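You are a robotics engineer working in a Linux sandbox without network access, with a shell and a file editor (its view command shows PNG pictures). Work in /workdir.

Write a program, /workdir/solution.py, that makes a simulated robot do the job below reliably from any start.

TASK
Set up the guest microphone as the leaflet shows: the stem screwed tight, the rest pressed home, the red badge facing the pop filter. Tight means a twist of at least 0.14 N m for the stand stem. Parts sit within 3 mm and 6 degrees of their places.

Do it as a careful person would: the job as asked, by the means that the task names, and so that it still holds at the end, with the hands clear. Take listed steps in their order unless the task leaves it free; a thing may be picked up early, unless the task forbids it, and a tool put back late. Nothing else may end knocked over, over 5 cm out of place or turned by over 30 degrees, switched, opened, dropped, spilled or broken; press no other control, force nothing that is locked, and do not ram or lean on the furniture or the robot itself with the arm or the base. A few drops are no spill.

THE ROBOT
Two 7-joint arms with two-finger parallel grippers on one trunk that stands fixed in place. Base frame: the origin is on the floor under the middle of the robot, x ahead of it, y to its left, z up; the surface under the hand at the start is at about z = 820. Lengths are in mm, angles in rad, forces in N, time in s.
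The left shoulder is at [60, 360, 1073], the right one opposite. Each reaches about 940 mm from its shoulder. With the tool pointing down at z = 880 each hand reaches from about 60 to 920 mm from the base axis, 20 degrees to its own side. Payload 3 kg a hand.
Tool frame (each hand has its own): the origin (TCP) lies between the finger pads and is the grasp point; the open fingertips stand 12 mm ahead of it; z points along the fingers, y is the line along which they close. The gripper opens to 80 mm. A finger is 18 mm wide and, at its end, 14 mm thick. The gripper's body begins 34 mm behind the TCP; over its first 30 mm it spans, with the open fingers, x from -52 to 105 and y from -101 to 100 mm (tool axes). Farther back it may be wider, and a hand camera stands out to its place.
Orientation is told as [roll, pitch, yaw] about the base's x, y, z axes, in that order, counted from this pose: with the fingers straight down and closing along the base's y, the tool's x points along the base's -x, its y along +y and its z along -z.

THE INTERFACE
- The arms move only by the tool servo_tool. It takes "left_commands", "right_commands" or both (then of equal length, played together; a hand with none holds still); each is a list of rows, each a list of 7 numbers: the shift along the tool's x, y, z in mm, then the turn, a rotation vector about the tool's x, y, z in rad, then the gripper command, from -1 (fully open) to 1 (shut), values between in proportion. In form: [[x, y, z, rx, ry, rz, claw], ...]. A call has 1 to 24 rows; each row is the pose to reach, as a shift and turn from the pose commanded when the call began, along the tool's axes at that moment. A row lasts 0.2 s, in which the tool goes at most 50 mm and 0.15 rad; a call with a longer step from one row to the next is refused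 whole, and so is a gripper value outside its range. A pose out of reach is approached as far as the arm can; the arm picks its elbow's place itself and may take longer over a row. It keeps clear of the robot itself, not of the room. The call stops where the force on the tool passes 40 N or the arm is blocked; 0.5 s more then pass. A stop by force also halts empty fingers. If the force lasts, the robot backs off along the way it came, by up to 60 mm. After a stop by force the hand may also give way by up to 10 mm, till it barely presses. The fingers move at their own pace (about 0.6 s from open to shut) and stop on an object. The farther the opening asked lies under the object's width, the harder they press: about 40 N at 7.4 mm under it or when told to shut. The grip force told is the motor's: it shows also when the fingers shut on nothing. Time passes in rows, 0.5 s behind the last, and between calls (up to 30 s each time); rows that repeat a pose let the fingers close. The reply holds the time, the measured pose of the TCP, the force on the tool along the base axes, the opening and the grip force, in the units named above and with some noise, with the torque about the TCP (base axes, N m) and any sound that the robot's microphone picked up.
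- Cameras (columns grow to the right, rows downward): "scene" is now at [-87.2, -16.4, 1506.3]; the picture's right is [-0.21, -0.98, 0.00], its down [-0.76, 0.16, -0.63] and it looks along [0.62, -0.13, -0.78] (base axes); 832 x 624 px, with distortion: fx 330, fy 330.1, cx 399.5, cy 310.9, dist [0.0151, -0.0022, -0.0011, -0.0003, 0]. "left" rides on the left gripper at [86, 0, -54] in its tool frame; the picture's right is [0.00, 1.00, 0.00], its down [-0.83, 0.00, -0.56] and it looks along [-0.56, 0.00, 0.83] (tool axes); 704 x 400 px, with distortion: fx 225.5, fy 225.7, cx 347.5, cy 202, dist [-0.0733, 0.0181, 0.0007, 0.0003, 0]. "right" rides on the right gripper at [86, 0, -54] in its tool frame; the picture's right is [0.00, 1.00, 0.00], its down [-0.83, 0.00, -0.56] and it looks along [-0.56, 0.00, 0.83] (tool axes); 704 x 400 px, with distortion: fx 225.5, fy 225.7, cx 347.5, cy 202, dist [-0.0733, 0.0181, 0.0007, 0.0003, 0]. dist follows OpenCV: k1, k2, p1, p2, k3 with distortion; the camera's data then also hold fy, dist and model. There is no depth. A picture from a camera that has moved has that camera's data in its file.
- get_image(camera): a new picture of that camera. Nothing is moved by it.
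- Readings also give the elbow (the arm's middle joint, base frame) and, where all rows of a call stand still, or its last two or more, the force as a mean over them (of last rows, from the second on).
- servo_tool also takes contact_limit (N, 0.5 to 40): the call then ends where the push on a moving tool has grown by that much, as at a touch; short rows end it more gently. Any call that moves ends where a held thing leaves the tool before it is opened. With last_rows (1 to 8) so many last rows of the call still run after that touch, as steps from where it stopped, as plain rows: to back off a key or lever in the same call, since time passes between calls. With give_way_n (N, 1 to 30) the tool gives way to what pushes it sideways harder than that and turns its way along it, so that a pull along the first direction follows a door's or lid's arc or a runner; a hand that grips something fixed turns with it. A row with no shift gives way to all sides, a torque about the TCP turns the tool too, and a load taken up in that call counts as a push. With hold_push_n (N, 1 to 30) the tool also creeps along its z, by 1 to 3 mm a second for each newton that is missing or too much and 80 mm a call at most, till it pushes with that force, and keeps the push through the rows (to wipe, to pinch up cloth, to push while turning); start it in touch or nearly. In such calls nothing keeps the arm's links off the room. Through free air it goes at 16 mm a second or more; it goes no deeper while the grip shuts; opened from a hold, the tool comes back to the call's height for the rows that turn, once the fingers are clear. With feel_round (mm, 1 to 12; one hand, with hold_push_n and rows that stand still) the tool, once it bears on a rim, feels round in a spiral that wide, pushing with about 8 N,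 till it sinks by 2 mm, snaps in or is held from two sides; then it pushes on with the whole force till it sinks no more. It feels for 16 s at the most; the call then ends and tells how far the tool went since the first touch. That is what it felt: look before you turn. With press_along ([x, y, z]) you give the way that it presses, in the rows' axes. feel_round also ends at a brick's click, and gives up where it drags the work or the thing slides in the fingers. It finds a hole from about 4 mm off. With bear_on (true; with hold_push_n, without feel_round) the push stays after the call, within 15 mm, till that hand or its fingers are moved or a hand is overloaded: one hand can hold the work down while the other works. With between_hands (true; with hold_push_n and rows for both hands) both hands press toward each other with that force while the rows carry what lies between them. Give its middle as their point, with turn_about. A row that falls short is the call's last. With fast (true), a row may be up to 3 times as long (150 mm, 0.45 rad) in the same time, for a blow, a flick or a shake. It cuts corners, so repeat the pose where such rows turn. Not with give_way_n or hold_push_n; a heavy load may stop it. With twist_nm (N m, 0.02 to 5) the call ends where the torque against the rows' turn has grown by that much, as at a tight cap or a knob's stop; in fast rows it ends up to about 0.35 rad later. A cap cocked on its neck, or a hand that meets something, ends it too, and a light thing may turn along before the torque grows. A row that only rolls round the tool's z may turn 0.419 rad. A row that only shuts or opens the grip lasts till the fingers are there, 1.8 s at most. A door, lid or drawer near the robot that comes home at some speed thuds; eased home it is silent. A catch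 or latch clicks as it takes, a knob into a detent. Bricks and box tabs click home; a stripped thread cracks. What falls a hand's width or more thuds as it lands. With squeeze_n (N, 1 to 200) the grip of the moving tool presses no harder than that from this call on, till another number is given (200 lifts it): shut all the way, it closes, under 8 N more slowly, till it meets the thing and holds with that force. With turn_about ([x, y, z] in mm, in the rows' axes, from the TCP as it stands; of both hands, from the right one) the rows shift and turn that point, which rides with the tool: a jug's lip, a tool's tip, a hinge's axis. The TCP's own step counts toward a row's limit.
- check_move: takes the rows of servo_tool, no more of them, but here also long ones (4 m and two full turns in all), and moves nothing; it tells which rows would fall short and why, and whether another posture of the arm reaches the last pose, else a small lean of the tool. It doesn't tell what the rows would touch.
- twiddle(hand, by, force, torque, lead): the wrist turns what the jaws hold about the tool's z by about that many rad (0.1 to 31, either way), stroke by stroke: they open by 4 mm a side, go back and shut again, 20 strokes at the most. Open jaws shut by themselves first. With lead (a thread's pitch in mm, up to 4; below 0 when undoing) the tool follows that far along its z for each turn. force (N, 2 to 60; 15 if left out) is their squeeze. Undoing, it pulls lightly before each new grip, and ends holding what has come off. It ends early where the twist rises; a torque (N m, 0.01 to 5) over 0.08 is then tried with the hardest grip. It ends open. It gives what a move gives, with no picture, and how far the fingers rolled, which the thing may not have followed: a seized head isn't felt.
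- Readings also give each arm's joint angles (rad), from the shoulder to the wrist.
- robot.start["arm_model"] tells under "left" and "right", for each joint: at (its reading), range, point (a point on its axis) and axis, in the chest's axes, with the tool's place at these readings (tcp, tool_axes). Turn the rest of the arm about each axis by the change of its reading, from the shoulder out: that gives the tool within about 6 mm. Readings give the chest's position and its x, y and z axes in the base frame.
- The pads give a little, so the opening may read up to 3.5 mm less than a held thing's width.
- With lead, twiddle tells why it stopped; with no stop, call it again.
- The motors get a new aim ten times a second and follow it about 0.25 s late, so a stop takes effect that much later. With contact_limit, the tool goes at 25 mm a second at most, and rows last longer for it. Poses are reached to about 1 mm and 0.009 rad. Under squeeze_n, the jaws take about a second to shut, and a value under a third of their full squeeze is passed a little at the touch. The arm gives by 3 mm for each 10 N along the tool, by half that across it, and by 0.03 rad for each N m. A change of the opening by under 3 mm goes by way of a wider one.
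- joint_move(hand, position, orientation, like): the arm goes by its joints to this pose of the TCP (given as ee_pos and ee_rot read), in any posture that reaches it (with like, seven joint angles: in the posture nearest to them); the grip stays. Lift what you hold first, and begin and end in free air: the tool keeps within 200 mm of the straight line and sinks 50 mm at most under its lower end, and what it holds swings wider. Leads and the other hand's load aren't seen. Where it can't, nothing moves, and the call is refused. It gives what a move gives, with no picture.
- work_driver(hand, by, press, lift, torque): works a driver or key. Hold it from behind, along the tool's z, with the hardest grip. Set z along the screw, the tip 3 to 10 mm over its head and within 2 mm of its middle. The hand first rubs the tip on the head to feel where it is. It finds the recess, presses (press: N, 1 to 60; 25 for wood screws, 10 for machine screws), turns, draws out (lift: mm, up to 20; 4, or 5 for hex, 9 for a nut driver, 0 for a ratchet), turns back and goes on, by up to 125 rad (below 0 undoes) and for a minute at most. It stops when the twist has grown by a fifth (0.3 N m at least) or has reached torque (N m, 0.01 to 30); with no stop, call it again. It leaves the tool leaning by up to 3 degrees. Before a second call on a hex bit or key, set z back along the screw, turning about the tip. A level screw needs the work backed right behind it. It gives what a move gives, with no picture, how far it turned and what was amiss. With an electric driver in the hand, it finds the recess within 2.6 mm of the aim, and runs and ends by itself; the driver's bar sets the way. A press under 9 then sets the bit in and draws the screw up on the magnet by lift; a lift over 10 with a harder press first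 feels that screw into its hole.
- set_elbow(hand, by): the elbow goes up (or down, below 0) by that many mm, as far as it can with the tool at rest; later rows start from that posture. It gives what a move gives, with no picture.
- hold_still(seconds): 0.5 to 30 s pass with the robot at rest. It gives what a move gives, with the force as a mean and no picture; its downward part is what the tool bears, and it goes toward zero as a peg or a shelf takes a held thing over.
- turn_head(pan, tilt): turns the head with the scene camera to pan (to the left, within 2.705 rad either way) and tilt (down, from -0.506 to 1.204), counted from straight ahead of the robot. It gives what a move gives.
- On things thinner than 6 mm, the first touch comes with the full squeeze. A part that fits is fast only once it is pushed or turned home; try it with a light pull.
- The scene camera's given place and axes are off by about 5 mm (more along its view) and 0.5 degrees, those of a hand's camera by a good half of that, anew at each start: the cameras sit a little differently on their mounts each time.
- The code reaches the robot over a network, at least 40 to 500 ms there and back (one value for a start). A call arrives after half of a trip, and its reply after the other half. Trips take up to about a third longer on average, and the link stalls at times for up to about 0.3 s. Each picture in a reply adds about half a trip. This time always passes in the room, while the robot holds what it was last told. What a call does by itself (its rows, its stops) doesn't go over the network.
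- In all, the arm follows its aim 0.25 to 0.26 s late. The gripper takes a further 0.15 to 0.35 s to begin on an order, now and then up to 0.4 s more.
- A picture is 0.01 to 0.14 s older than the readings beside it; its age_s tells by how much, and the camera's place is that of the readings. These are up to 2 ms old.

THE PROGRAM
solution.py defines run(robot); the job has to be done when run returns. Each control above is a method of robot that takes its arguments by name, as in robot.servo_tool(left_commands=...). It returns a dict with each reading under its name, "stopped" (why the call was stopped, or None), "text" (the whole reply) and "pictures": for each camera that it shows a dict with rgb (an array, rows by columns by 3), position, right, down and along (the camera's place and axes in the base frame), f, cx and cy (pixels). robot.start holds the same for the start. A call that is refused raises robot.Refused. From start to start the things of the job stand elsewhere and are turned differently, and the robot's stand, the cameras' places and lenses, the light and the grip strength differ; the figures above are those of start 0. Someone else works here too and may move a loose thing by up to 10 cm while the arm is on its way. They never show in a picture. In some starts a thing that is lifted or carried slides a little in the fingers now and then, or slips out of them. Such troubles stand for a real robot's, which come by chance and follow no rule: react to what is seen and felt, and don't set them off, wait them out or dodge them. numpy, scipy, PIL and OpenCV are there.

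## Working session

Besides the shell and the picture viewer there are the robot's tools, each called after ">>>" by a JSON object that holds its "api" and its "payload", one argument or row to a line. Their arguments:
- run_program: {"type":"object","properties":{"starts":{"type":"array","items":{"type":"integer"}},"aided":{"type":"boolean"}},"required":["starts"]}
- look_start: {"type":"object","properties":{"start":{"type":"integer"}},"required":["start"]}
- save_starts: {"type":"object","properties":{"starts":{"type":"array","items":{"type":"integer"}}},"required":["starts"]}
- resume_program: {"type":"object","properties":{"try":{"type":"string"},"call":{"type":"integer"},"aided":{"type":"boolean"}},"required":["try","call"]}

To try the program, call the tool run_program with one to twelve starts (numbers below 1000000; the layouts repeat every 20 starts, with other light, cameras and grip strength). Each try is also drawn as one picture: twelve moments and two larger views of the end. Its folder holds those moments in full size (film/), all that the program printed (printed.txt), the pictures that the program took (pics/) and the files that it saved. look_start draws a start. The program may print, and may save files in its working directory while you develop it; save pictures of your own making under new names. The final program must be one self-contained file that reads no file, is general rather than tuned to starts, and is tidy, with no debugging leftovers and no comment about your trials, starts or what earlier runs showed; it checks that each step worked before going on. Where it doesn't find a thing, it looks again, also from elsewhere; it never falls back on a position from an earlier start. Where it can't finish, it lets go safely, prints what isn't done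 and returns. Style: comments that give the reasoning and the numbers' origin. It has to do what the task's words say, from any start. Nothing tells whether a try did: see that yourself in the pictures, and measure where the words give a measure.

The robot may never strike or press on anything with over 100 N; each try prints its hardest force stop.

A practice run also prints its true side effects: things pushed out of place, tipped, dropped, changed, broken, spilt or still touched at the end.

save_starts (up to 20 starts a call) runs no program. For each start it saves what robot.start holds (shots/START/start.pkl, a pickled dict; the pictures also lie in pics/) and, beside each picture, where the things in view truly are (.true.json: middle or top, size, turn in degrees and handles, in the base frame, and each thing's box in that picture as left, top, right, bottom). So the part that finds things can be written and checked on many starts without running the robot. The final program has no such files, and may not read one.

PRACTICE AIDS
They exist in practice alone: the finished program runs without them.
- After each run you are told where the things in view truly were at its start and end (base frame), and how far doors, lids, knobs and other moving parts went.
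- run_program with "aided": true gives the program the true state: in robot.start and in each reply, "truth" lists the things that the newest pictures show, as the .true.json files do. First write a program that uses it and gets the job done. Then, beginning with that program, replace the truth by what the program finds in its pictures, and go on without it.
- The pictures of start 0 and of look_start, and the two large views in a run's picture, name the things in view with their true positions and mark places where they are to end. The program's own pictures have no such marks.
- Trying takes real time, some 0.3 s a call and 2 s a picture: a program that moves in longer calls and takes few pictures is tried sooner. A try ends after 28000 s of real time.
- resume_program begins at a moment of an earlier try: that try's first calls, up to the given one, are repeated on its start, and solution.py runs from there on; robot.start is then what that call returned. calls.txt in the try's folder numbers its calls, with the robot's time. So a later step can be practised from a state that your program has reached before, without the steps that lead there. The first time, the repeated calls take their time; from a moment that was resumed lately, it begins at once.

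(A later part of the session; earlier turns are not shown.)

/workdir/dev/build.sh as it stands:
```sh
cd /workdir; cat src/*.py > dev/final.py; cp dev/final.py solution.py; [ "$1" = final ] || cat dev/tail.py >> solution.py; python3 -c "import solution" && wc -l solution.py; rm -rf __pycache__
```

```bash
cd /workdir && sed -n 480,960p solution.py
```

```text
        seen = np.zeros(self.shape, np.uint8)
        votes = {name: np.zeros(self.shape, np.uint8) for name in views[0].masks}
        for view in views:
            at = view.pixels(self.cells)
            seen += view.open[at]
            for name, mask in view.masks.items():
                votes[name] += (mask & view.open)[at]
        # A cell inside a part has its colour in most pictures (other things may hide it in
        # some). A cell is empty if any picture shows the table's wood through it.
        self.share = {name: v / np.maximum(seen, min(2, len(views))).astype(np.float32)
                      for name, v in votes.items()}
        self.empty = votes["wood"] > 0

    def index(self, offsets):
        return np.rint(offsets / self.CELL).astype(np.int32)

    def mean(self, grid, places, probes):
        """For each place, the mean of a grid at the probes round it."""
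        cells = self.index(places - self.origin) + self.index(probes)[:, None]
        return grid.ravel()[np.ravel_multi_index(tuple(cells.T), self.shape, mode="clip")].mean(1)

    def bare(self, middle):
        """The least and the greatest x and y at which the table's wood shows about a point."""
        wood, (x, y) = self.empty[:, :, 0], (self.cells[:, 0, 0, 0], self.cells[0, :, 0, 1])
        strips = (x, wood[:, np.abs(y - middle[1]) < 120]), (y, wood[np.abs(x - middle[0]) < 120].T)
        return ([np.median(at[strip.argmax(0)]) for at, strip in strips],
                [np.median(at[::-1][strip[::-1].argmax(0)]) for at, strip in strips])

    def taken(self, others, margin):
        """The cells in or near known parts."""
        taken = np.zeros_like(self.empty)
        for other in others:
            close = np.linalg.norm(self.cells[:, :, 0, :2] - other.centre[:2], axis=2) < 120
            taken[close] |= other.distance(other.pose.inverse()(self.cells[close])) < margin
        return taken

    def search_fallen(self, part, others, count):
        """The best few poses, at any slant, in which a part fills what is new in the pictures."""
        new, random = self.share["new"] * ~self.taken(others, 1), np.random.default_rng(0)
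        new[:, :, 0] = 0
        shell = part.shell[:100]

        def score(places, turns):
            def mean(probes):
                offsets = (turns.as_matrix() @ probes.T).transpose(1, 0, 2)
                cells = self.index(offsets + (places - self.origin).T[..., None])
                return new.ravel()[np.ravel_multi_index(tuple(cells), self.shape, mode="clip")].mean(1)
            return mean(part.body - part.middle) - 0.5 * mean(shell - part.middle)

        # Random poses through the likeliest cells; the best climb uphill in ever smaller steps.
        weights = new.ravel().astype(float) ** 8 + 1e-12
        turns = Rotation.random(30000, random_state=0)
        places = (random.choice(self.cells.reshape(-1, 3), 30000, p=weights / weights.sum())
                  - turns.apply(random.choice(part.body, 30000) - part.middle))
        scores = score(places, turns)
        best = np.argsort(-scores)[:400]
        places, turns, scores = places[best], turns[best], scores[best]
        for step in np.geomspace(10, 1.5, 150):
            trial = (places + random.normal(0, step / 2, (400, 3)),
                     turns * Rotation.from_rotvec(random.normal(0, step / 2, (400, 3)) / part.radii))
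            found = score(*trial)
            better = found > scores
            if better.any():
                places[better], turns[better] = trial[0][better], trial[1][better]
                scores[better] = found[better]
        best = []
        for k in np.argsort(-scores):
            pose = Pose(places[k], turns[k].as_matrix()) @ Pose(-part.middle)
            if len(best) < count and all(math.dist(pose.p, other.p) > 12 for other in best):
                best.append(pose)
        return best

    def search(self, part, tilt, others, count):
        """The best few poses of a part resting at a tilt: its colours, with air round it."""
        taken = self.taken(others, 6)
        share = {colour: self.share[colour] * ~taken for colour, _ in part.core}
        turns = np.linspace(0, math.tau, 24, endpoint=False) if 0.1 < tilt < 3 else [0]
        spots = self.cells[:, :, 0].reshape(-1, 3)[::1 if len(turns) == 1 else 3]
        likely = np.exp(-((spots - spots.mean(0)) ** 2).sum(1) / 600 ** 2)     # the middle goes first
        tried = []
        for turn in turns:
            R = rot(Z * turn) @ rot(Y * tilt)
            lift = -(part.cloud @ R[2]).min()
            places = spots - (R @ part.middle) * (1, 1, 0) + Z * lift
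            scores = np.prod([self.mean(share[colour], places, probes @ R.T)
                              for colour, probes in part.core], 0) ** (1 / len(part.core)) * likely
            keep = np.argsort(-scores)[:4000]
            shell = part.shell @ R.T        # wood can only show low down and beside a part
            shell = shell[(np.abs(shell[:, 2] + lift - 25) < 25) & ~shades(part, Pose(R=R), shell[:, :2], 4)]
            scores = scores[keep] * self.mean(self.empty | taken, places[keep], shell[:150]) ** 2
            tried += [(scores[k], Pose(places[keep[k]], R)) for k in np.argsort(-scores)[:300]]
        best = []
        for _, pose in sorted(tried, key=by_score, reverse=True):
            if len(best) < count and all(math.dist(pose.p, other.p) > 15 for other in best):
                best.append(pose)
        # The colours do not always tell one end of a lying part from the other.
        flips = (0, math.pi) if len(turns) > 1 else [0]
        return [pose.turned(Z * flip, pose(part.middle)) for pose in best for flip in flips]


# -------------------------------------------------------------------------- arms

class Arm:
    """One arm with its gripper and its camera. It keeps the latest readings."""

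    ROLL = 2.45     # how far the last joint may be from the middle of its range, with a reserve

    def __init__(self, robot, name):
        self.robot, self.name = robot, name
        self.side = 1 if name == "left" else -1
        self.shoulder = np.array([60.0, 360 * self.side, 1073])
        # High up on its own side: clear of the kit, the other arm and the scene camera's view.
        self.rest = pointing_down([380, 380 * self.side, 1140], 0)
        self.claw = -1.0
        self.part = self.grasp = None       # what it holds, and that part's pose in the tool frame
        self.girth = 0.0                    # the width by which that part is held
        self.read(robot.start)
        self.camera = self.pose.inverse() @ camera_pose(robot.start["pictures"][name])

    def read(self, reply):
        turn = Rotation.from_euler("xyz", reply[f"{self.name}_ee_rot"]).as_matrix()
        self.pose = Pose(reply[f"{self.name}_ee_pos"], turn @ TOOL_DOWN)
        self.width = reply[f"{self.name}_grip_width"]
        self.squeeze = reply[f"{self.name}_gripper_force"]
        self.elbow = np.array(reply[f"{self.name}_elbow"])
        self.joints = reply[f"{self.name}_joint angles"]
        self.wrist = self.joints[6] + math.pi / 4       # counted from the middle of its range
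        if self.part:
            self.part.pose = self.pose @ self.grasp
        return reply

    def spare_reach(self, pose):
        """The wrist lies 210 mm behind the TCP and gets about 800 mm from the shoulder."""
        return 803 - np.linalg.norm(pose(-210 * Z) - self.shoulder)

    def forearm(self, pose):
        """The middles of balls of 65 mm radius that fill the wrist and the forearm, with the elbow up.

        By the arm's model the sixth joint lies 88 mm beside the wrist, toward the elbow. Pictures
        show the forearm's bar 75 mm beside that joint, toward the robot's middle; the 35 mm on the
        other side allow for the elbow's swing.
        """
        wrist = pose @ Pose(-210 * Z)
        wrist = wrist @ Pose(R=rot(Z * azimuth(wrist.inverse()(self.shoulder + 500 * Z))))
        return wrist([(x, y * self.side, z) for x, z in ((88, 0), (150, -35), (210, -70))
                      for y in (-75, -20, 35)])

    def easy_yaw(self, point):
        """The yaw at which the last joint is in the middle of its range, with the tool down."""
        return azimuth(point - self.shoulder) - self.side * math.pi / 4

    def turn_to(self, goal):
        """The lean and the roll that lead to a pose, and where they leave the last joint."""
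        turn = self.pose.R.T @ goal.R
        roll = math.atan2(turn[1, 0] - turn[0, 1], turn[0, 0] + turn[1, 1])
        lean = rotvec(turn @ rot(-Z * roll))
        sweep = azimuth(goal.p - self.shoulder) - azimuth(self.pose.p - self.shoulder)
        ways = [roll, roll - math.tau, roll + math.tau] if abs(roll) > 0.5 else [roll]
        roll = min(ways, key=lambda way: abs(self.wrist - self.side * (way + sweep)))
        return lean, roll, self.wrist - self.side * (roll + sweep)

    def path(self, start, goal, step):
        """Poses on a straight line from a point to a goal, turning evenly from the present axes."""
        lean, roll, _ = self.turn_to(goal)
        count = math.ceil(max(1, math.dist(start, goal.p) / step, math.hypot(*lean, roll) / 0.14))
        return [Pose(start + (goal.p - start) * t, self.pose.R @ rot(lean * t) @ rot(Z * roll * t))
                for t in np.arange(1, count + 1) / count]

    def rows(self, poses):
        steps = [self.pose.inverse() @ pose for pose in poses]
        return {f"{self.name}_commands": [[*map(float, [*s.p, *rotvec(s.R)]), self.claw] for s in steps]}

    def servo(self, poses, **options):
        reply = self.read(self.robot.servo_tool(**self.rows(poses), **options))
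        # The pads give, so the opening may read 3.5 mm under a held thing's width.
        if self.part and (self.squeeze < 5 or abs(self.width - self.girth) > 3.6):
            raise Trouble(f"the {self.part.name} is not firmly in the fingers")
        return reply

    def advance(self, goal, step, **options):
        """Go straight toward a pose; the last reply tells whether something stopped the tool."""
        for _ in range(10):
            poses = self.path(self.pose.p, goal, step)
            reply = self.servo(poses[:20], **options)
            if reply["stopped"] or len(poses) <= 20:
                break
        return reply

    def move(self, goal, step=40, **options):
        reply = self.advance(goal, step, **options)
        if reply["stopped"] or math.dist(self.pose.p, goal.p) > 30:
            raise Trouble(f"the {self.name} hand was stopped on its way")

    def settle(self, goal):
        """Take out the millimetre or so by which a move misses its goal."""
        for _ in range(3):
            miss, turn = goal.p - self.pose.p, rotvec(goal.R @ self.pose.R.T)
            if np.linalg.norm(miss) < 0.6 and np.linalg.norm(turn) < 0.006:
                return
            # Tiny steps tend to overshoot, so they are made a little short.
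            self.move(goal if np.linalg.norm(miss) > 2 else goal.shifted(-0.4 * miss), 10, contact_limit=12)
        if math.dist(self.pose.p, goal.p) > 3:
            raise Trouble(f"the {self.name} hand does not reach its goal")

    def raise_elbow(self):
        """An elbow that has swung aside stays there, and would bring the forearm down on the kit."""
        span = self.pose(-210 * Z) - self.shoulder
        if abs(np.cross(span, self.elbow - self.shoulder)[2]) > 110 * math.hypot(*span[:2]):
            self.read(self.robot.set_elbow(hand=self.name, by=300))

    def roll_upper_arm(self, angle):
        """Turn the third joint to an angle and the first against it; the tool ends where it is."""
        first, second, third, *rest = self.joints
        turn = Rotation.from_matrix(self.pose.R @ TOOL_DOWN).as_euler("xyz")
        with contextlib.suppress(self.robot.Refused):
            self.read(self.robot.joint_move(hand=self.name, position=self.pose.p.tolist(),
                                            orientation=turn.tolist(),
                                            like=[first + third - angle, second, angle, *rest]))

    def press(self, force, rows, **options):
        """Push straight down; the tool creeps till it bears with that force."""
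        down = [float(c) for c in -self.pose.R[2]]
        return self.servo([self.pose] * rows, hold_push_n=force, press_along=down, **options)

    def open(self, width):
        """Set the jaws' opening; 0 shuts them."""
        self.part = None
        self.claw = float(1 - min(width, 80) / 40)
        self.servo([self.pose])

    def take(self, part):
        """Shut the jaws on a part, which they centre between them."""
        self.open(0)
        grasp = self.pose.inverse() @ part.pose
        self.part, self.girth = part, part.width
        self.grasp = grasp.shifted(-Y * grasp(Z * part.grip)[1])

    def look(self, helped=None):
        return View(self.robot.get_image(camera=self.name)["pictures"][self.name], self, helped)


# --------------------------------------------------------------------- the bench

# How far a part's pose may be off (three shifts, three turns), by what carries the part.
ON_TABLE = np.array([6, 6, 0.1, 0.0003, 0.0003, 0.15])
ANYHOW = np.array([4, 4, 4, 0.1, 0.1, 0.15])
IN_SEAT = np.array([0.02, 0.02, 4, 0.0003, 0.0003, 0.15])
UNMOVED = np.array([0.1, 0.1, 0.02, 0.0003, 0.0003, 0.001])
IN_HAND = np.array([1, 1, 2, 0.015, 0.015, 0.1])

# The gripper's body within the bounds that the task gives: the crosswise housing, the narrower
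# camera mount, and the wrist behind them.
HAND = [box((-33, 33), (-102, 102), (-110, -34)), box((-52, 106), (-40, 40), (-110, -34)),
        box((-55, 55), (-55, 55), (-300, -110))]

# The jug and the mug left of the guest's place, with their handles, as cylinders 8 mm oversize:
# x and y from the foot, radius, height. Glass shows too poorly for them to be mapped each time.
CROCKERY = np.vstack([lathe((r, 30), (r, top), (0, top))[::3] + (x, y, 0) for x, y, r, top in (
    (160, 417, 72, 218), (160, 335, 34, 218), (-21, 485, 47, 103), (-75, 485, 30, 103))])


class Bench:
    """What is known of the work place: where the parts are, and where the hands have room."""

    def __init__(self):
        self.parts = make_parts()
        self.foot = self.parts[0]
        self.home = []              # the parts that are fitted
        self.low, self.high = [-2000] * 2, [2000] * 2       # the table's x and y, up to the leaflet
        self.crockery = np.zeros((0, 3))    # points on it, once the guest's place has been found
        self.before = self.latest = []      # pictures of the whole kit: before this step, and the latest
        self.calibrated = False     # the hand cameras are calibrated once, on the whole kit

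    @property
    def known(self):
        return [part for part in self.parts if part.pose]

    def seat(self, part, spin=0.0, height=0.0):
        """A part's pose in its seat, or at a height over it."""
        return self.foot.pose @ part.seat @ Pose(Z * height, rot(Z * spin))

    def offset(self, part):
        """A part's pose counted from its seat."""
        return self.seat(part).inverse() @ part.pose

    def in_seat(self, part):
        """Whether a part has entered its seat, though it need not be home."""
        offset = self.offset(part)
        return math.hypot(*offset.p[:2]) < 4 and offset.p[2] < part.entry - 2 and offset.tilt < 0.1

    def gap(self, part):
        """How far a part is from the nearest other one; below 0 where they overlap."""
        points = part.pose(part.cloud)
        return min(other.distance(other.pose.inverse()(points)).min()
                   for other in self.known if other is not part)

    def height(self, part):
        """How far a part's lowest point is over the table. What overhangs the front edge may dip."""
        x, _, z = (part.pose(part.cloud) - TABLE * Z).T
        return max(z.min(), z[x > self.low[0] + 25].min(initial=0))

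    def possible(self, part):
        """Whether a part could be at rest as its pose has it. What is on the stand may sink in."""
        if math.hypot(*self.offset(part).p[:2]) < 15 and -3 < self.offset(part).p[2] < part.entry + 8:
            return True
        overhang = np.clip(part.centre[:2], self.low, self.high) - part.centre[:2]
        return np.abs(overhang).max() < 15 and -3.5 < min(self.gap(part), self.height(part)) < 4

    def slack(self, part):
        """How a part's pose may be off, by whether the table, its seat or something else bears it."""
        if part is self.foot:
            return ON_TABLE
        if self.in_seat(part):
            return IN_SEAT
        rests = abs(self.height(part)) < 3 and min(abs(part.pose.tilt - tilt) for tilt in part.rests) < 0.04
        return ON_TABLE if rests and self.gap(part) > 0 else ANYHOW

    def refit(self, parts, views, reaches=(8, 5, 3, 2, 1), calibrate=False, slack=None):
        """Refine the poses of parts. What is fitted goes along with the foot."""
        refine({part: self.slack(part) if slack is None else slack for part in parts},
               views, self.known, reaches, calibrate and not self.calibrated)
        for part in self.home:
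            part.pose = self.seat(part)

    def rate(self, part, pose, views):
        """How well the pictures bear out a pose, and that pose refined.

        Right poses have 55 to 90 % of their outline on edges, wrong ones mostly under 45 %; they
        also show the part's colours on half of its body or more. A pose is tried as it would
        rest and then, at a handicap, as it might lean on something.
        """
        part.pose, fits = pose, []
        for slack in (self.slack(part), ANYHOW):
            reaches = (3, 2, 1) if slack is ANYHOW and not fits else (12, 8, 5, 3, 2, 1)
            refine({part: slack}, views, self.known, reaches)
            likely = self.possible(part) and presence(part, views) > 0.2
            fit = support(part, views, self.known) * likely - 0.06 * (slack is ANYHOW)
            fits.append((fit, part.pose))
            if fit > 0.66 or 0 <= fit < 0.15:
                break
        return max(fits, key=by_score)

    def choose(self, part, poses, views, fallen=False):
        """Give a part the best of some poses, or None if that is not borne out.

        A part that may have fallen is also tried end for end, and shaken out of a near miss.
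        """
        best, random = (0.28, None), np.random.default_rng(0)
        for pose in poses:
            best = max(best, self.rate(part, pose, views), key=by_score)
            if best[0] > 0.66:
                break
        if fallen and best[1]:
            flipped = best[1] @ Pose().turned(X * math.pi, part.middle)
            best = max(best, self.rate(part, flipped, views), key=by_score)
            for _ in range(16 if best[0] < 0.55 else 0):
                shake = Pose(random.normal(0, 2, 3)).turned(random.normal(0, 0.08, 3), part.middle)
                best = max(best, self.rate(part, best[1] @ shake, views), key=by_score)
        part.pose = best[1] if best[0] > 0.47 else None

    def find_foot(self, views):
        """Find the foot and its socket, and calibrate the hand cameras on it."""
        foot, near = self.foot, self.foot.pose.p[:2]
        space = Space(views, near - 150, near + 150, 32)
        for pose in space.search(foot, 0, [], 3):
            foot.pose = Pose(pose.p, foot.pose.R)
            self.refit([foot], views, (12, 8, 5, 3), calibrate=True)
            fits = []
            for foot.pose in [foot.pose @ Pose(R=rot(Z * spin)) for spin in np.radians(range(0, 360, 3))]:
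                fits.append((support(foot, views, self.known), foot.pose))
            foot.pose = max(fits, key=by_score)[1]
            self.refit([foot], views, (4, 2, 1, 1), calibrate=True)
            if support(foot, views, self.known) > 0.5:
                return
        foot.pose = None
        raise Trouble("the foot was not found")

    def guesses(self, part, space, changes, count):
        """Poses that a lost part may have: upright, tumbled anyhow, or lying on the table."""
        others = [other for other in self.known if other is not part]
        if not part.rests[0]:
            yield from space.search(part, 0, others, count)
        if changes:
            for part.pose in Space(changes, self.low, self.high, 300).search_fallen(part, others, 2 * count):
                refine({part: ANYHOW}, changes, others, (12, 8, 5, 5, 3, 3))
                yield part.pose
        for tilt in filter(None, part.rests):
            for pose in space.search(part, tilt, others, count):
                part.pose = pose
                # Where it would touch a neighbour, either end may be propped up on that.
                leans = (0.2, 0.1, -0.1, -0.2) if self.before and self.gap(part) < 1 else ()
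                yield pose
                for lean in leans:
                    yield pose.turned(np.cross(pose.R[:, 2], Z) * lean, pose(part.middle)).shifted(Z * 3)

    def find_parts(self, views):
        """Find the loose parts: where they were, or elsewhere."""
        centre = self.foot.pose.p[:2]
        space = Space(views, centre - (200, 350), centre + (180, 430), 144)
        if not self.latest:
            self.low, self.high = space.bare(centre)
            self.crockery = CROCKERY + self.foot.pose.p
        changes = [view.since(before) for view, before in zip(views, self.before)
                   if math.dist(view.tool.p, before.tool.p) < 15]
        loose = [part for part in self.parts[1:] if part not in self.home]
        for part in loose:
            # The part whose turn it is may have dropped into its seat.
            seated = [self.seat(part, 0, share * part.entry) for share in (0, 0.5, 1) if part is loose[0]]
            self.choose(part, [part.pose] * bool(part.pose) + seated, views)
        # The cameras are calibrated on what is found, which may bring out the rest at a second try.
        for count in (5, 14):
            # Plain, bulky things go first, so that they are not taken for the small shiny stem.
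            for part in sorted(loose, key=lambda part: -part.width):
                if not part.pose:
                    self.choose(part, self.guesses(part, space, changes, count), views, bool(self.before))
            if not self.calibrated:
                self.refit(self.known, views, (4, 2, 1, 1), calibrate=True)
        self.calibrated |= len(self.known) > 4

    def clearance(self, arm, pose, ignore=None, loaded=True):
        """The least gap between the arm at a pose, with what it holds, and everything else."""
        things = np.vstack([part.pose(part.cloud) for part in self.known if part not in (arm.part, ignore)]
                           + [self.crockery])
        jaw = (opening(ignore) if ignore else arm.width) / 2
        boxes = HAND + [box((-12, 12), (side * jaw, side * (jaw + thick)), along)       # pads and shanks
                        for side in (1, -1) for thick, along in ((16, (-12, 13)), (32, (-34, -12)))]
        local, gaps = pose.inverse()(things), [cdist(things, arm.forearm(pose)).min() - 65]
        for corners in boxes:
            outside = np.abs(local - corners.mean(0)) - np.ptp(corners, axis=0) / 2
            gaps.append((np.linalg.norm(outside.clip(0), axis=1) + outside.max(1).clip(None, 0)).min())
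        points = pose(np.vstack(HAND))
        if arm.part and loaded:
            load = (pose @ arm.grasp)(arm.part.cloud)
            # It may slide down by about 12 mm on the way.
            gaps.append(cKDTree(things).query(np.vstack([load, load - 12 * Z]))[0].min())
            points = np.vstack([points, load])
        # The leaflet leans back by 28 degrees, and from z = 1280 up a shelf overhangs it.
        x, _, z = points.T
        wall = np.where(z > 1280, self.high[0] + 15, self.high[0] - 12 + (z - TABLE) / 2)
        return min(*gaps, (wall - x).min(), z.min() - TABLE)

    def room(self, part, point):
        """How far, seen from above, a point is from all other parts."""
        return min(nearest(other.pose(other.cloud), point) for other in self.known if other is not part)

    def make_room(self, arm, pose):
        """The nearest pose, higher up or closer to the arm, that has room and is within reach."""
        for _ in range(40):
            if arm.spare_reach(pose) < 15:
                inward = (arm.shoulder - pose.p) * (1, 1, 0)
                pose = pose.shifted(10 * inward / np.linalg.norm(inward))
            elif self.clearance(arm, pose) < 20:
                pose = pose.shifted((-3, 0, 10))
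        return pose

    def merit(self, arm, pose, ignore=None):
        """The hand's clearance at a pose, up to 20 mm, less whatever the arm lacks to get there."""
        shortfall = (min(0, arm.spare_reach(pose.shifted(Z * 60)))
                     + min(0, 270 + pose.p[1] * arm.side)       # farther over, it meets the parked arm
                     + 100 * min(0, arm.ROLL - abs(arm.turn_to(pose)[2])))
        return min(self.clearance(arm, pose, ignore, loaded=False), 20) + 3 * shortfall

    def ease(self, arm, pose, ignore=None):
        """A pose's merit, with a bonus for a hand camera that looks ahead, where the arm is at ease."""
        return self.merit(arm, pose, ignore) + 8 * (pose @ arm.camera).R[0, 2]

    def route(self, arm, goal):
        """Up, across and down: the lowest way that keeps 15 mm from everything, or else the widest."""
        # A hand that starts or ends in a tight spot is only asked not to get into a tighter one.
        best = min(2, self.clearance(arm, arm.pose), max(-8, self.clearance(arm, goal))) - 2, None
        for up, down in sorted(itertools.product(range(0, 300, 20), repeat=2), key=lambda rise: (
                max(arm.pose.p[2] + rise[0], goal.p[2] + rise[1]) + 0.2 * sum(rise))):
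            start, end, least = arm.pose.shifted(Z * up), goal.shifted(Z * down), 15
            for pose in [start, end] + arm.path(start.p, end, 20):
                least = min(least, self.clearance(arm, pose), max(14 + arm.spare_reach(pose) / 5, 1)
                            if arm.spare_reach(pose) < 0 else 15)
                if least <= best[0]:
                    break
            else:
                best = least, [start] * (up > 0) + [end] + [goal] * (down > 0)
                if least == 15:
```

```bash
cd /workdir && sed -n 960,1461p solution.py
```

```text
                if least == 15:
                    break
        if not best[1]:
            raise Trouble(f"no free way for the {arm.name} hand")
        return best[1]


def opening(part):
    """The jaws' opening for going round a part."""
    return part.width + 22


# ----------------------------------------------------------------------- the job

class Job:
    """The leaflet's steps, and the looking and handling that they take."""

    def __init__(self, robot):
        self.robot, self.bench = robot, Bench()
        self.left, self.right = self.arms = Arm(robot, "left"), Arm(robot, "right")
        self.foot, self.stem, self.mount, self.mic, self.hood, self.filter = self.bench.parts
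        self.failed = []        # arms and tool poses with which a part was not reached
        self.origin = None      # the tool's pose when it took hold of the part now in hand

    # Getting about and looking.

    def other(self, arm):
        return self.right if arm is self.left else self.left

    def travel(self, arm, goal, **options):
        """Go to a pose round everything known, with the other hand out of the way."""
        if goal is not arm.rest:
            self.park(self.other(arm))
        # A level tool is swung up and down beside the stand, on the arm's own side. Doing nothing
        # else meanwhile keeps the wrist and the shoulder from flipping over.
        stops = [goal]
        if is_level(goal) != is_level(arm.pose):
            level = goal if is_level(goal) else arm.pose
            level = Pose((self.foot.pose.p[0] - 70, (self.foot.pose.p[1] + 190) * arm.side, 1000), level.R)
            swing = [self.bench.make_room(arm, pose) for pose in (hanging(level), level)]
            stops = swing[::1 if is_level(goal) else -1] + stops
        for stop in stops:
            # An upper arm that leans back and is rolled inward lays the forearm in line with the
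            # rising tool; the wrist would lock there and the elbow dive against the trunk.
            if is_level(stop) and not is_level(arm.pose) and arm.joints[1] < 0.1 and arm.joints[2] > 0:
                arm.roll_upper_arm(-0.4)
            for pose in self.bench.route(arm, stop) if self.foot.pose else [stop]:
                arm.move(pose, **options)
                arm.raise_elbow()

    def park(self, arm):
        if math.dist(arm.pose.p, arm.rest.p) > 10:
            self.travel(arm, arm.rest)

    def untwist(self, arm):
        """Bring an arm back to its plain posture if the upper arm has rolled over.

        By the arm's model the upper arm stands upright at this spot, 550 mm from the shoulder, so
        it turns back about its own axis and the hand does not swing out.
        """
        if abs(arm.joints[2]) > 1:
            self.travel(arm, pointing_down([380, -90 * arm.side, 1180], 0))
            with contextlib.suppress(self.robot.Refused):
                arm.read(self.robot.joint_move(hand=arm.name, position=arm.pose.p.tolist(),
                                               orientation=[0, 0, 0], like=[0.95, 0, 0, 1.8, 0, 1.3, 0.95]))
            self.park(arm)

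    def look_from(self, arm, pose):
        self.travel(arm, self.bench.make_room(arm, pose))
        return arm.look()

    def look_round(self, arm, part, bearing):
        """A picture of a part on or near the stand from outside and above, 50 degrees down."""
        point = (self.foot if part is self.filter else part).pose.p * (1, 1, 0)
        point += 50 * np.array([math.cos(bearing), math.sin(bearing), 0])
        return self.look_from(arm, pointing_down(point + Z * (part.pose(part.cloud)[:, 2].max() + 35),
                                                 bearing - math.pi))

    def survey(self, attempt):
        """Find the kit afresh, from three places with each hand. Further attempts use other places."""
        bench = self.bench
        for arm in self.arms:
            self.park(arm)
            arm.open(80)
        for arm in self.arms:
            self.untwist(arm)
        if not self.foot.pose:
            if attempt:
                self.robot.turn_head(pan=0.25 * math.sin(2 * attempt), tilt=0.8)
            views = [View(self.robot.get_image(camera="scene")["pictures"]["scene"])]
            views += [arm.look() for arm in self.arms if attempt % 2]
            pose = Space(views, (250, -500), (950, 500), 32).search(self.foot, 0, [], 1)[0]
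            self.foot.pose = Pose(pose.p, rot(Z * math.pi))
        # The left hand's x and y from the foot, its z and its yaw; the right hand mirrors them.
        # Once the stand grows, the cameras keep farther from it.
        near = [(-60, 0, 1070, 0.25), (-10, 10, 990, -1.4)]
        far = [(-115, 30, 1070, 0.25), (-10, 120, 1000, -1.4)]
        spots = [(-50, 200, 1090, -1.0)] + (far if bench.home else near)
        centre = self.foot.pose.p * (1, 1, 0) + Y * 40 * math.sin(2 * attempt)
        twist = 0.4 * math.sin(attempt)
        places = [(arm, pointing_down(centre + (x, y * arm.side, z), yaw * arm.side + twist))
                  for arm in self.arms for x, y, z, yaw in spots]
        if bench.before and attempt % 2 == 0:       # the same places as before show what has changed
            places = [(view.arm, view.tool) for view in bench.before]
        views = [self.look_from(*place) for place in places]
        bench.find_foot(views)
        bench.find_parts(views)
        for part in bench.parts:
            if not part.pose:
                raise Trouble(f"the {part.name} was not found")
        bench.before, bench.latest = bench.before or views, views

    def check_foot(self, views):
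        """Make sure that the foot has stayed put, unless the hand or its load hides it."""
        self.bench.refit([self.foot], views, (2, 1), slack=UNMOVED)
        if 0 < support(self.foot, views, self.bench.known) < 0.22:
            raise Trouble("the foot is not where it was")

    def track(self, part, views):
        """Update a part from close pictures; the last must show that it is still there."""
        if self.bench.in_seat(part):
            return self.check_foot(views)
        # One close picture tells little of depth, which only the table otherwise fixes.
        self.bench.refit([part], views + self.bench.latest * (self.bench.slack(part) is ANYHOW))
        # Outline and colour match add up to over 1 where the part is, and to under 0.6 where it
        # was. A part that is just being moved still has the colour, but not the outline.
        outline = support(part, views[-1:], self.bench.known)
        if 0 < outline < 0.33 or outline + presence(part, views[-1:]) < 0.75:
            raise Trouble(f"the {part.name} is not where it was")

    def find_badge(self, views):
        """Spin the microphone's frame so that its x axis points at the badge, if that shows."""
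        angle = badge_angle(self.mic, views)
        if angle is not None:
            self.mic.pose = self.mic.pose @ Pose(R=rot(Z * angle))
        return angle is not None

    # Taking a part.

    def proper_grasps(self, part):
        """Tool poses, in the part's frame, from which a part can be fitted."""
        if part is self.filter:
            # Across the handle, camera toward the disc; 8 mm short, so that the tips clear the table.
            return [Pose(R=rot(Z * spin)) @ Pose((-8, 0, part.grip), ACROSS)
                    for spin in np.radians(range(0, 360, 10)) if part.misspin(spin) < 0.4]
        if part.pose.tilt > 0.6:
            return []
        return [pointing_down(Z * part.grip, yaw) for yaw in np.radians(range(0, 360, 6))]

    def makeshift_grasps(self, part):
        """Grasps across a part's axis from all round, for one that has fallen or stands badly."""
        tips = box((-10, 10), np.array([-1, 1]) * (opening(part) / 2 + 14), [12])
        for height, spin, lean, roll in itertools.product(
                part.holds, range(0, 360, 10), range(-90, 91, 10), (0, 180)):
            turn = Rotation.from_euler("ZYZ", (spin, lean + 90, roll + 180), degrees=True)
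            grasp = Pose(Z * height, turn.as_matrix())
            tool = part.pose @ grasp
            if not is_level(tool):
                # The tool may stay a little short, so that the tips clear the table and the palm,
                # which lies 34 mm behind the TCP, clears the part.
                x, _, z = grasp.inverse()(part.cloud).T
                short = max(0, (tool(tips)[:, 2].min() - TABLE - 3) / tool.R[2, 2], -31 - z[x > -55].min())
                if short < 9:
                    yield grasp @ Pose(-Z * short)

    def standoff(self, part, grasp):
        """A grasp drawn back till the fingertips are 25 mm short of the part."""
        return grasp @ Pose(Z * (grasp.inverse()(part.cloud)[:, 2].min() - 38))

    def choose_grasp(self, part):
        """The arm and the grasp that serve best, and whether the part can be fitted from it."""
        bench = self.bench
        for proper, grasps in ((True, self.proper_grasps), (False, self.makeshift_grasps)):
            # The guest's place is right of the robot's middle. That suits the right arm from above, and
            # the left arm with the tool level (a wrist locks when it points ahead on its own side).
            usual, options = self.right if proper and part.lathed else self.left, []
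            for arm, grasp in itertools.product(self.arms, grasps(part)):
                tool = part.pose @ grasp
                score = min(bench.merit(arm, pose, part)
                            for pose in (tool, part.pose @ self.standoff(part, grasp)))
                # The hand's model is some 6 mm oversize.
                if score < -6 or any(alike(tool, pose) for hand, pose in self.failed if hand is arm):
                    continue
                # The bonuses count as mm of room; the second is for a camera that looks ahead.
                score += 10 * (arm is usual) + 8 * (tool @ arm.camera).R[0, 2]
                if not proper:      # jaws level, and a slant from which the part can be stood up
                    slant = pitch(grasp.inverse())
                    score += 15 * (part.can_be_stood(slant) + math.cos(slant - 0.5)) - 20 * abs(tool.R[2, 1])
                elif part is self.filter:       # square to the disc
                    score -= 30 * abs(grasp.R[1, 2])
                elif part is self.mic:          # the badge fixes the hand's yaw at the seat
                    score += 2 * bench.ease(arm, bench.seat(part) @ grasp, part)
                options.append((score, arm, grasp, proper))
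            if options:
                return max(options, key=by_score)[1:]
        raise NoRoom(f"the hands have no room at the {part.name}")

    def seek_badge(self, arm):
        """Find the badge from up to three sides, 120 degrees apart; a picture takes in 140 degrees."""
        for turn in (0, -2.1, 2.1):
            view = self.look_round(arm, self.mic, arm.easy_yaw(self.mic.pose.p) + math.pi + turn)
            self.track(self.mic, [view])
            if self.find_badge([view]):
                return True
        # The side next to the leaflet cannot be seen well, so that is where it will be.
        self.mic.pose = Pose(self.mic.pose.p)
        return False

    def pick(self, part):
        """Take hold of a part. Returns the arm, and whether the part can be fitted from that hold."""
        arm, grasp, proper = self.choose_grasp(part)
        blind = False
        if part is self.mic and proper:
            blind = not self.seek_badge(arm)
            arm, grasp, proper = self.choose_grasp(part)
        self.failed.append((arm, part.pose @ grasp))        # till the fingers are round the part
        arm.open(opening(part))
        # Stop short of the part and look; look again before shutting.
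        self.travel(arm, part.pose @ self.standoff(part, grasp))
        views = [arm.look()]
        self.track(part, views)
        arm.settle(part.pose @ self.standoff(part, grasp))
        touched = arm.advance(part.pose @ grasp, 5, contact_limit=5)["stopped"]
        if math.dist(arm.pose.p, (part.pose @ grasp).p) > 7:
            raise Trouble(f"the fingers do not get round the {part.name}")
        views.append(arm.look())
        self.track(part, views)
        arm.settle(arm.pose @ Pose(-Z) if touched else part.pose @ grasp)
        if blind and not self.find_badge(views):
            proper = False      # it is first stood where it can be seen from all sides
        self.failed.pop()
        self.origin = arm.pose
        arm.take(part)
        return arm, proper

    def move_aside(self, part):
        """Make room at a part by setting the nearest loose one down elsewhere."""
        gaps = [(nearest(other.pose(other.cloud), part.centre), other)
                for other in self.bench.parts[len(self.bench.home) + 2:]]
        gap, other = min(gaps, key=by_score, default=(math.inf, None))
        if gap > 115:       # the gripper's body reaches about 105 mm from the TCP
            raise Trouble(f"the hands have no room at the {part.name}")
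        self.put_down(self.pick(other)[0], away_from=part)

    def put_down(self, arm, away_from=None):
        """Set the held part on a free spot: upright if the hold allows it, or else as it lay."""
        part, bench, slant = arm.part, self.bench, pitch(arm.grasp)
        if part.can_be_stood(slant):
            # At the table's edge, where a level hand has room behind the part.
            swing = Pose(R=rot(Y * (math.pi / 2 - max(slant, 0))))
            tools, depths = [pointing_down((0, 0, 0), math.pi + 0.3 * arm.side) @ swing], [60]
        else:
            tools, depths = [Pose(R=rot(Z * turn) @ arm.pose.R) for turn in np.arange(0, 6, 0.5)], (100, 150)
        options = []
        for tool, x, y in itertools.product(tools, depths, range(-220, 261, 20)):
            # Down till the part touches; if the hand would touch first, the part drops the last bit.
            load = tool @ arm.grasp
            height = TABLE - min(load(part.cloud)[:, 2].min() + 3, tool(np.vstack(HAND))[:, 2].min() - 4)
            centre = np.array([bench.low[0] + x, self.foot.pose.p[1] + y, 0])
            spot = tool.shifted(centre - load(part.middle) * (1, 1, 0) + Z * height)
            if away_from and nearest((spot @ arm.grasp)(part.cloud), away_from.centre) < 130:
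                continue
            # A hand that points ahead would fold the arm against the trunk on its own side, and
            # meet the parked hand far over on the other.
            if spot.R[0, 2] < 0.3 or -140 < spot.p[1] * arm.side < 90:
                # Lying across the table, a round part cannot roll off it.
                options.append((bench.merit(arm, spot.shifted(Z * 16)) + min(bench.room(part, centre), 80) / 2
                                + 15 * abs(load.R[0, 2]) - abs(y) / 50, spot))
        if not options:
            raise Trouble(f"there is no free spot for the {part.name}")
        spot = max(options, key=by_score)[1]
        arm.move(arm.pose.shifted(Z * 25))
        self.travel(arm, spot.shifted(Z * 25))
        arm.advance(spot, 3, contact_limit=3)
        if math.dist(arm.pose.p, spot.p) > 15:
            raise Trouble(f"the {part.name} does not come down on the table")
        self.withdraw(arm, part)

    # Fitting it.

    def measure_held(self, arm):
        """See how the part lies in the fingers now. Returns the pictures if they show that."""
        part, bench = arm.part, self.bench
        views = [arm.look()] + ([self.other(arm).look(arm)] if is_level(arm.pose) else [])
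        # A part slides downward: now, or (the filter) toward the fingertips while it lay flat.
        fits = []
        for down, out in itertools.product(range(-4, 28, 4), (0, 4) if is_level(arm.pose) else [0]):
            part.pose = (arm.pose @ arm.grasp.shifted(Z * out)).shifted(-Z * down)
            refine({part: IN_HAND}, views, bench.known, (3, 2, 1, 1))
            fits.append((support(part, views, bench.known) - 0.004 * (abs(down) + out), part.pose))
        fit, part.pose = max(fits, key=by_score)
        if fit < 0.4:
            part.pose = arm.pose @ arm.grasp
            return None
        if part is self.mic:
            self.find_badge(views)
        arm.grasp = arm.pose.inverse() @ part.pose
        # The pads are about 20 mm long, so a part that has slid by over 16 mm is barely held.
        if arm.grasp(Z * part.grip)[2] > 16:
            raise Trouble(f"the {part.name} has slid in the fingers")
        return views

    def line_up(self, arm, spin):
        """Bring the held part to 6 mm over its seat's mouth, by sight."""
        for _ in range(3):
            views = self.measure_held(arm)
            if not views:
                raise Trouble(f"the {arm.part.name} has shifted in the fingers")
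            self.check_foot(views)
            goal = self.bench.seat(arm.part, spin, arm.part.entry + 6)
            miss = goal.inverse() @ arm.part.pose
            arm.settle(goal @ arm.grasp.inverse())
            if math.hypot(*miss.p[:2]) < 1 and abs(miss.p[2]) < 3:
                return

    def carry(self, arm):
        """Lift the held part and bring it over its seat. Returns its spin there."""
        part, bench = arm.part, self.bench
        seated = math.hypot(*bench.offset(part).p[:2]) < 10
        arm.move(arm.pose.shifted(Z * (25 + seated * max(0, part.entry - bench.offset(part).p[2]))))
        self.measure_held(arm)
        spin = max(np.radians(range(0, 360, 5)), key=lambda spin: (
            bench.ease(arm, bench.seat(part, spin) @ arm.grasp.inverse()) - 200 * part.misspin(spin)))
        goal = bench.seat(part, spin, part.entry + 30) @ arm.grasp.inverse()
        if part is self.stem:
            goal = pointing_down(goal.p, self.sector(arm, 2.0)[0])
            spin = azimuth((bench.seat(part).inverse() @ goal @ arm.grasp).R[:, 0])
        self.travel(arm, goal)
        if is_level(goal):
            # The holding hand's camera cannot judge depth, so the other one watches from the side.
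            helper, foot = self.other(arm), self.foot.pose.p
            view = pointing_down(foot + (-25, 130 * helper.side, 230),
                                 arm.side * (math.pi / 2 + 0.15)) @ Pose(R=rot(-Y * 0.6))
            for pose in bench.route(helper, view):
                helper.move(pose)
        return spin

    def lower(self, arm):
        """Go down till the held part touches. Returns how far over its seat it is."""
        height = self.bench.offset(arm.part).p[2]
        arm.advance(arm.pose.shifted(-Z * (height + 3)), 3, contact_limit=4)
        return self.bench.offset(arm.part).p[2]

    def press_home(self, arm):
        """Push the held part home. Returns whether it went in."""
        part, bench = arm.part, self.bench
        self.lower(arm)
        arm.press(10, 12)
        if bench.offset(part).p[2] > part.entry / 2:
            self.measure_held(arm)      # it may be home after all, having slid
        if bench.offset(part).p[2] > part.entry / 2:
            arm.press(10, 3, feel_round=4)
        return bench.offset(part).p[2] < part.entry / 2

    def sector(self, arm, longest):
        """The first yaw and the length of a clockwise stroke round the stud that has room."""
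        point = self.bench.seat(self.stem)(Z * self.stem.grip)
        yaws = arm.easy_yaw(point) + np.linspace(arm.ROLL, -arm.ROLL, 50)       # 0.1 rad apart
        room = np.array([min(self.bench.clearance(arm, pointing_down(point, yaw), loaded=False,
                                                  ignore=self.stem), 15) for yaw in yaws])
        # 4 mm of room are worth 1 rad of stroke, and the wrist is best kept near its middle.
        first, last = max(((a, b) for a in range(50) for b in range(a + 11, 50) if b - a <= 10 * longest),
                          key=lambda ends: room[ends[0]:ends[1] + 1].min() + 0.4 * (ends[1] - ends[0])
                          - 0.01 * abs(sum(ends) - 49))
        return yaws[first], yaws[first] - yaws[last]

    def start_thread(self, arm, feel):
        """Turn the stem on by part of a turn, under a light push."""
        # On the stud's rim it stands 11 mm over its seat, on the thread 7 mm. Turning lets it
        # slide off the rim; feeling round is the second choice, since it may drag the foot.
        if self.lower(arm) > 9.5 and feel:
            arm.press(8, 3, feel_round=4)
        axis, length = self.stem.pose.p, self.sector(arm, 2.0)[1]
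        arm.servo([arm.pose.turned(-Z * angle, axis) for angle in np.arange(0.14, length, 0.14)],
                  hold_push_n=6, press_along=[float(c) for c in -arm.pose.R[2]])

    def screw(self, arm):
        """Screw the stem down to 0.22 N m: half as much again as is asked.

        Told to turn by 3 rad, the wrist makes strokes of 1.05 rad from where it stands. The thread
        has a pitch of 1.5 mm and takes four turns.
        """
        stem, bench = self.stem, self.bench
        arm.open(stem.width + 14)
        for turned in range(0, 60, 3):
            place = Pose(Z * (stem.grip + max(0, 5 - 1.5 * turned / math.tau)))
            yaw = self.sector(arm, 1.3)[0] - 0.1
            arm.move(pointing_down((bench.seat(stem) @ place).p, yaw))
            if turned % 6 == 0:
                bench.refit([self.foot], [arm.look()])
            arm.settle(pointing_down((bench.seat(stem) @ place).p, yaw))
            reply = arm.read(self.robot.twiddle(hand=arm.name, by=3.0, force=20, torque=0.22, lead=1.5))
            if "rose to the torque asked" in reply["text"]:
                stem.pose = bench.seat(stem)
                return
            if "nothing" in reply["text"]:
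                break
        raise Trouble("the stem does not screw on")

    def withdraw(self, arm, part):
        """Open and draw back along the fingers till they are clear of a part."""
        arm.open(opening(part))
        depth = -arm.pose.inverse()(part.pose(part.cloud))[:, 2].min()
        arm.move(arm.pose @ Pose(-Z * (depth + 35)))

    def inspect(self, part):
        """Whether two pictures show the part well inside the task's 3 mm and 6 degrees."""
        bench, front = self.bench, azimuth(self.foot.pose.R[:, 0])
        views = [self.look_round(self.right, part, front + aside) for aside in (0.6, -0.6)]
        bench.refit([self.foot], views)
        bench.choose(part, [bench.seat(part, azimuth(bench.offset(part).R[:, 0])), part.pose], views)
        if not part.pose:
            raise Trouble(f"the {part.name} is not on its seat")
        if part is self.mic and not self.find_badge(views):
            part.pose = bench.seat(part, math.pi)
        offset = bench.offset(part)
        return (np.linalg.norm(offset.p) < 2.5 and offset.tilt < 0.06
                and part.misspin(azimuth(offset.R[:, 0])) < 0.07)

    def insert(self, arm):
        """Carry the held part to its seat and put it in."""
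        part, spin = arm.part, self.carry(arm)
        for again in range(3):
            self.line_up(arm, spin)
            if part is self.stem:
                self.start_thread(arm, again)
            elif self.press_home(arm):
                return
            # A part that has taken hold resists a light pull: the limit counts from the push of
            # about 6 N, and the foot weighs 10 N. Otherwise the pull lifts it for another try.
            if arm.advance(arm.pose.shifted(Z * 16), 1, contact_limit=9)["stopped"]:
                return
            arm.move(self.bench.seat(part, spin, part.entry + 10) @ arm.grasp.inverse())
        raise Trouble(f"the {part.name} does not go in")

    def fit(self, part):
        """One attempt at a step of the leaflet. Returns whether the part is home."""
        bench = self.bench
        try:
            arm, proper = self.pick(part)
        except NoRoom:
            self.move_aside(part)
            return False
        if not proper:
            self.put_down(arm)
            return False
        # A part that has dropped into its seat the right way round need only be pushed or turned home.
        if not bench.in_seat(part) or part.misspin(azimuth(bench.offset(part).R[:, 0])) > 0.05:
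            self.insert(arm)
        elif part is not self.stem:
            arm.press(10, 16)
        if part is self.stem:
            self.screw(arm)
        self.withdraw(arm, part)
        return self.inspect(part)

    def let_go(self):
        """Put back what is still held, open, and draw back from whatever has dropped."""
        for arm in self.arms:
            part = arm.part
            if part and arm.squeeze > 5 and arm.width > 4:
                # It may hang lower than it did, by a neck of another width; it is set down by touch.
                arm.girth = arm.width
                with contextlib.suppress(Trouble):
                    self.travel(arm, self.origin.shifted(Z * 40), contact_limit=10)
                    arm.advance(self.origin, 4, contact_limit=4)
            if part or self.bench.clearance(arm, arm.pose) < 15:
                arm.open(max(arm.width + 14, opening(part or self.stem)))
                arm.advance(arm.pose @ Pose(-Z * 70), 20)
            if part:
                # Till it is found again, the hands keep clear of it where it would stand highest.
                part.pose = self.bench.seat(part, 0, part.entry)

    def work(self):
        """The leaflet's steps in their order. Each attempt begins with a new look at the kit."""
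        for part in self.bench.parts[1:]:
            self.bench.before, looks = [], 0
            for _ in range(12):
                try:
                    looks += 1
                    self.survey(looks - 1)
                    looks = 0
                    if self.fit(part):
                        self.bench.home.append(part)
                        break
                except (Trouble, self.robot.Refused) as trouble:
                    print(f"Trying again: {trouble}.")
                    self.let_go()
            else:
                return


def run(robot):
    job = Job(robot)
    job.work()
    for arm in job.arms:
        try:
            job.park(arm)
        except (Trouble, robot.Refused) as trouble:
            print(f"The {arm.name} hand stays where it is: {trouble}.")
    missing = [part.name for part in job.bench.parts[1:] if part not in job.bench.home]
    print("Not fitted: " + ", ".join(missing) + "." if missing else "The microphone is set up.")
```

```bash
cd /workdir && sed -i 's/\btrial\b/sample/g' src/*.py && sh dev/build.sh final && awk 'length>110' solution.py | wc -l && grep -n -w sample solution.py && python -c "import solution" && diff <(sed 's/\btrial\b/sample/g' dev/src_049/b_vision.py) src/b_vision.py && md5sum solution.py && mkdir -p dev/src_050 && cp src/*.py dev/src_050/ && cp solution.py dev/solution_050.py
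```

```text
1461 solution.py
0
154:            sample = random.uniform(cloud.min(0), cloud.max(0), (300, 3))
155:            inside.append(sample[(sample @ planes[:, :3].T + planes[:, 3]).max(1) < -1.5][:50])
158:        sample = random.uniform(self.cloud.min(0) - 14, self.cloud.max(0) + 14, (3000, 3))
159:        self.shell = sample[np.abs(self.distance(sample) - 9) < 5]
538:            sample = (places + random.normal(0, step / 2, (400, 3)),
540:            found = score(*sample)
543:                places[better], turns[better] = sample[0][better], sample[1][better]
1dad14fe4bc63d0e35fe7098ecdaa5f6  solution.py
```

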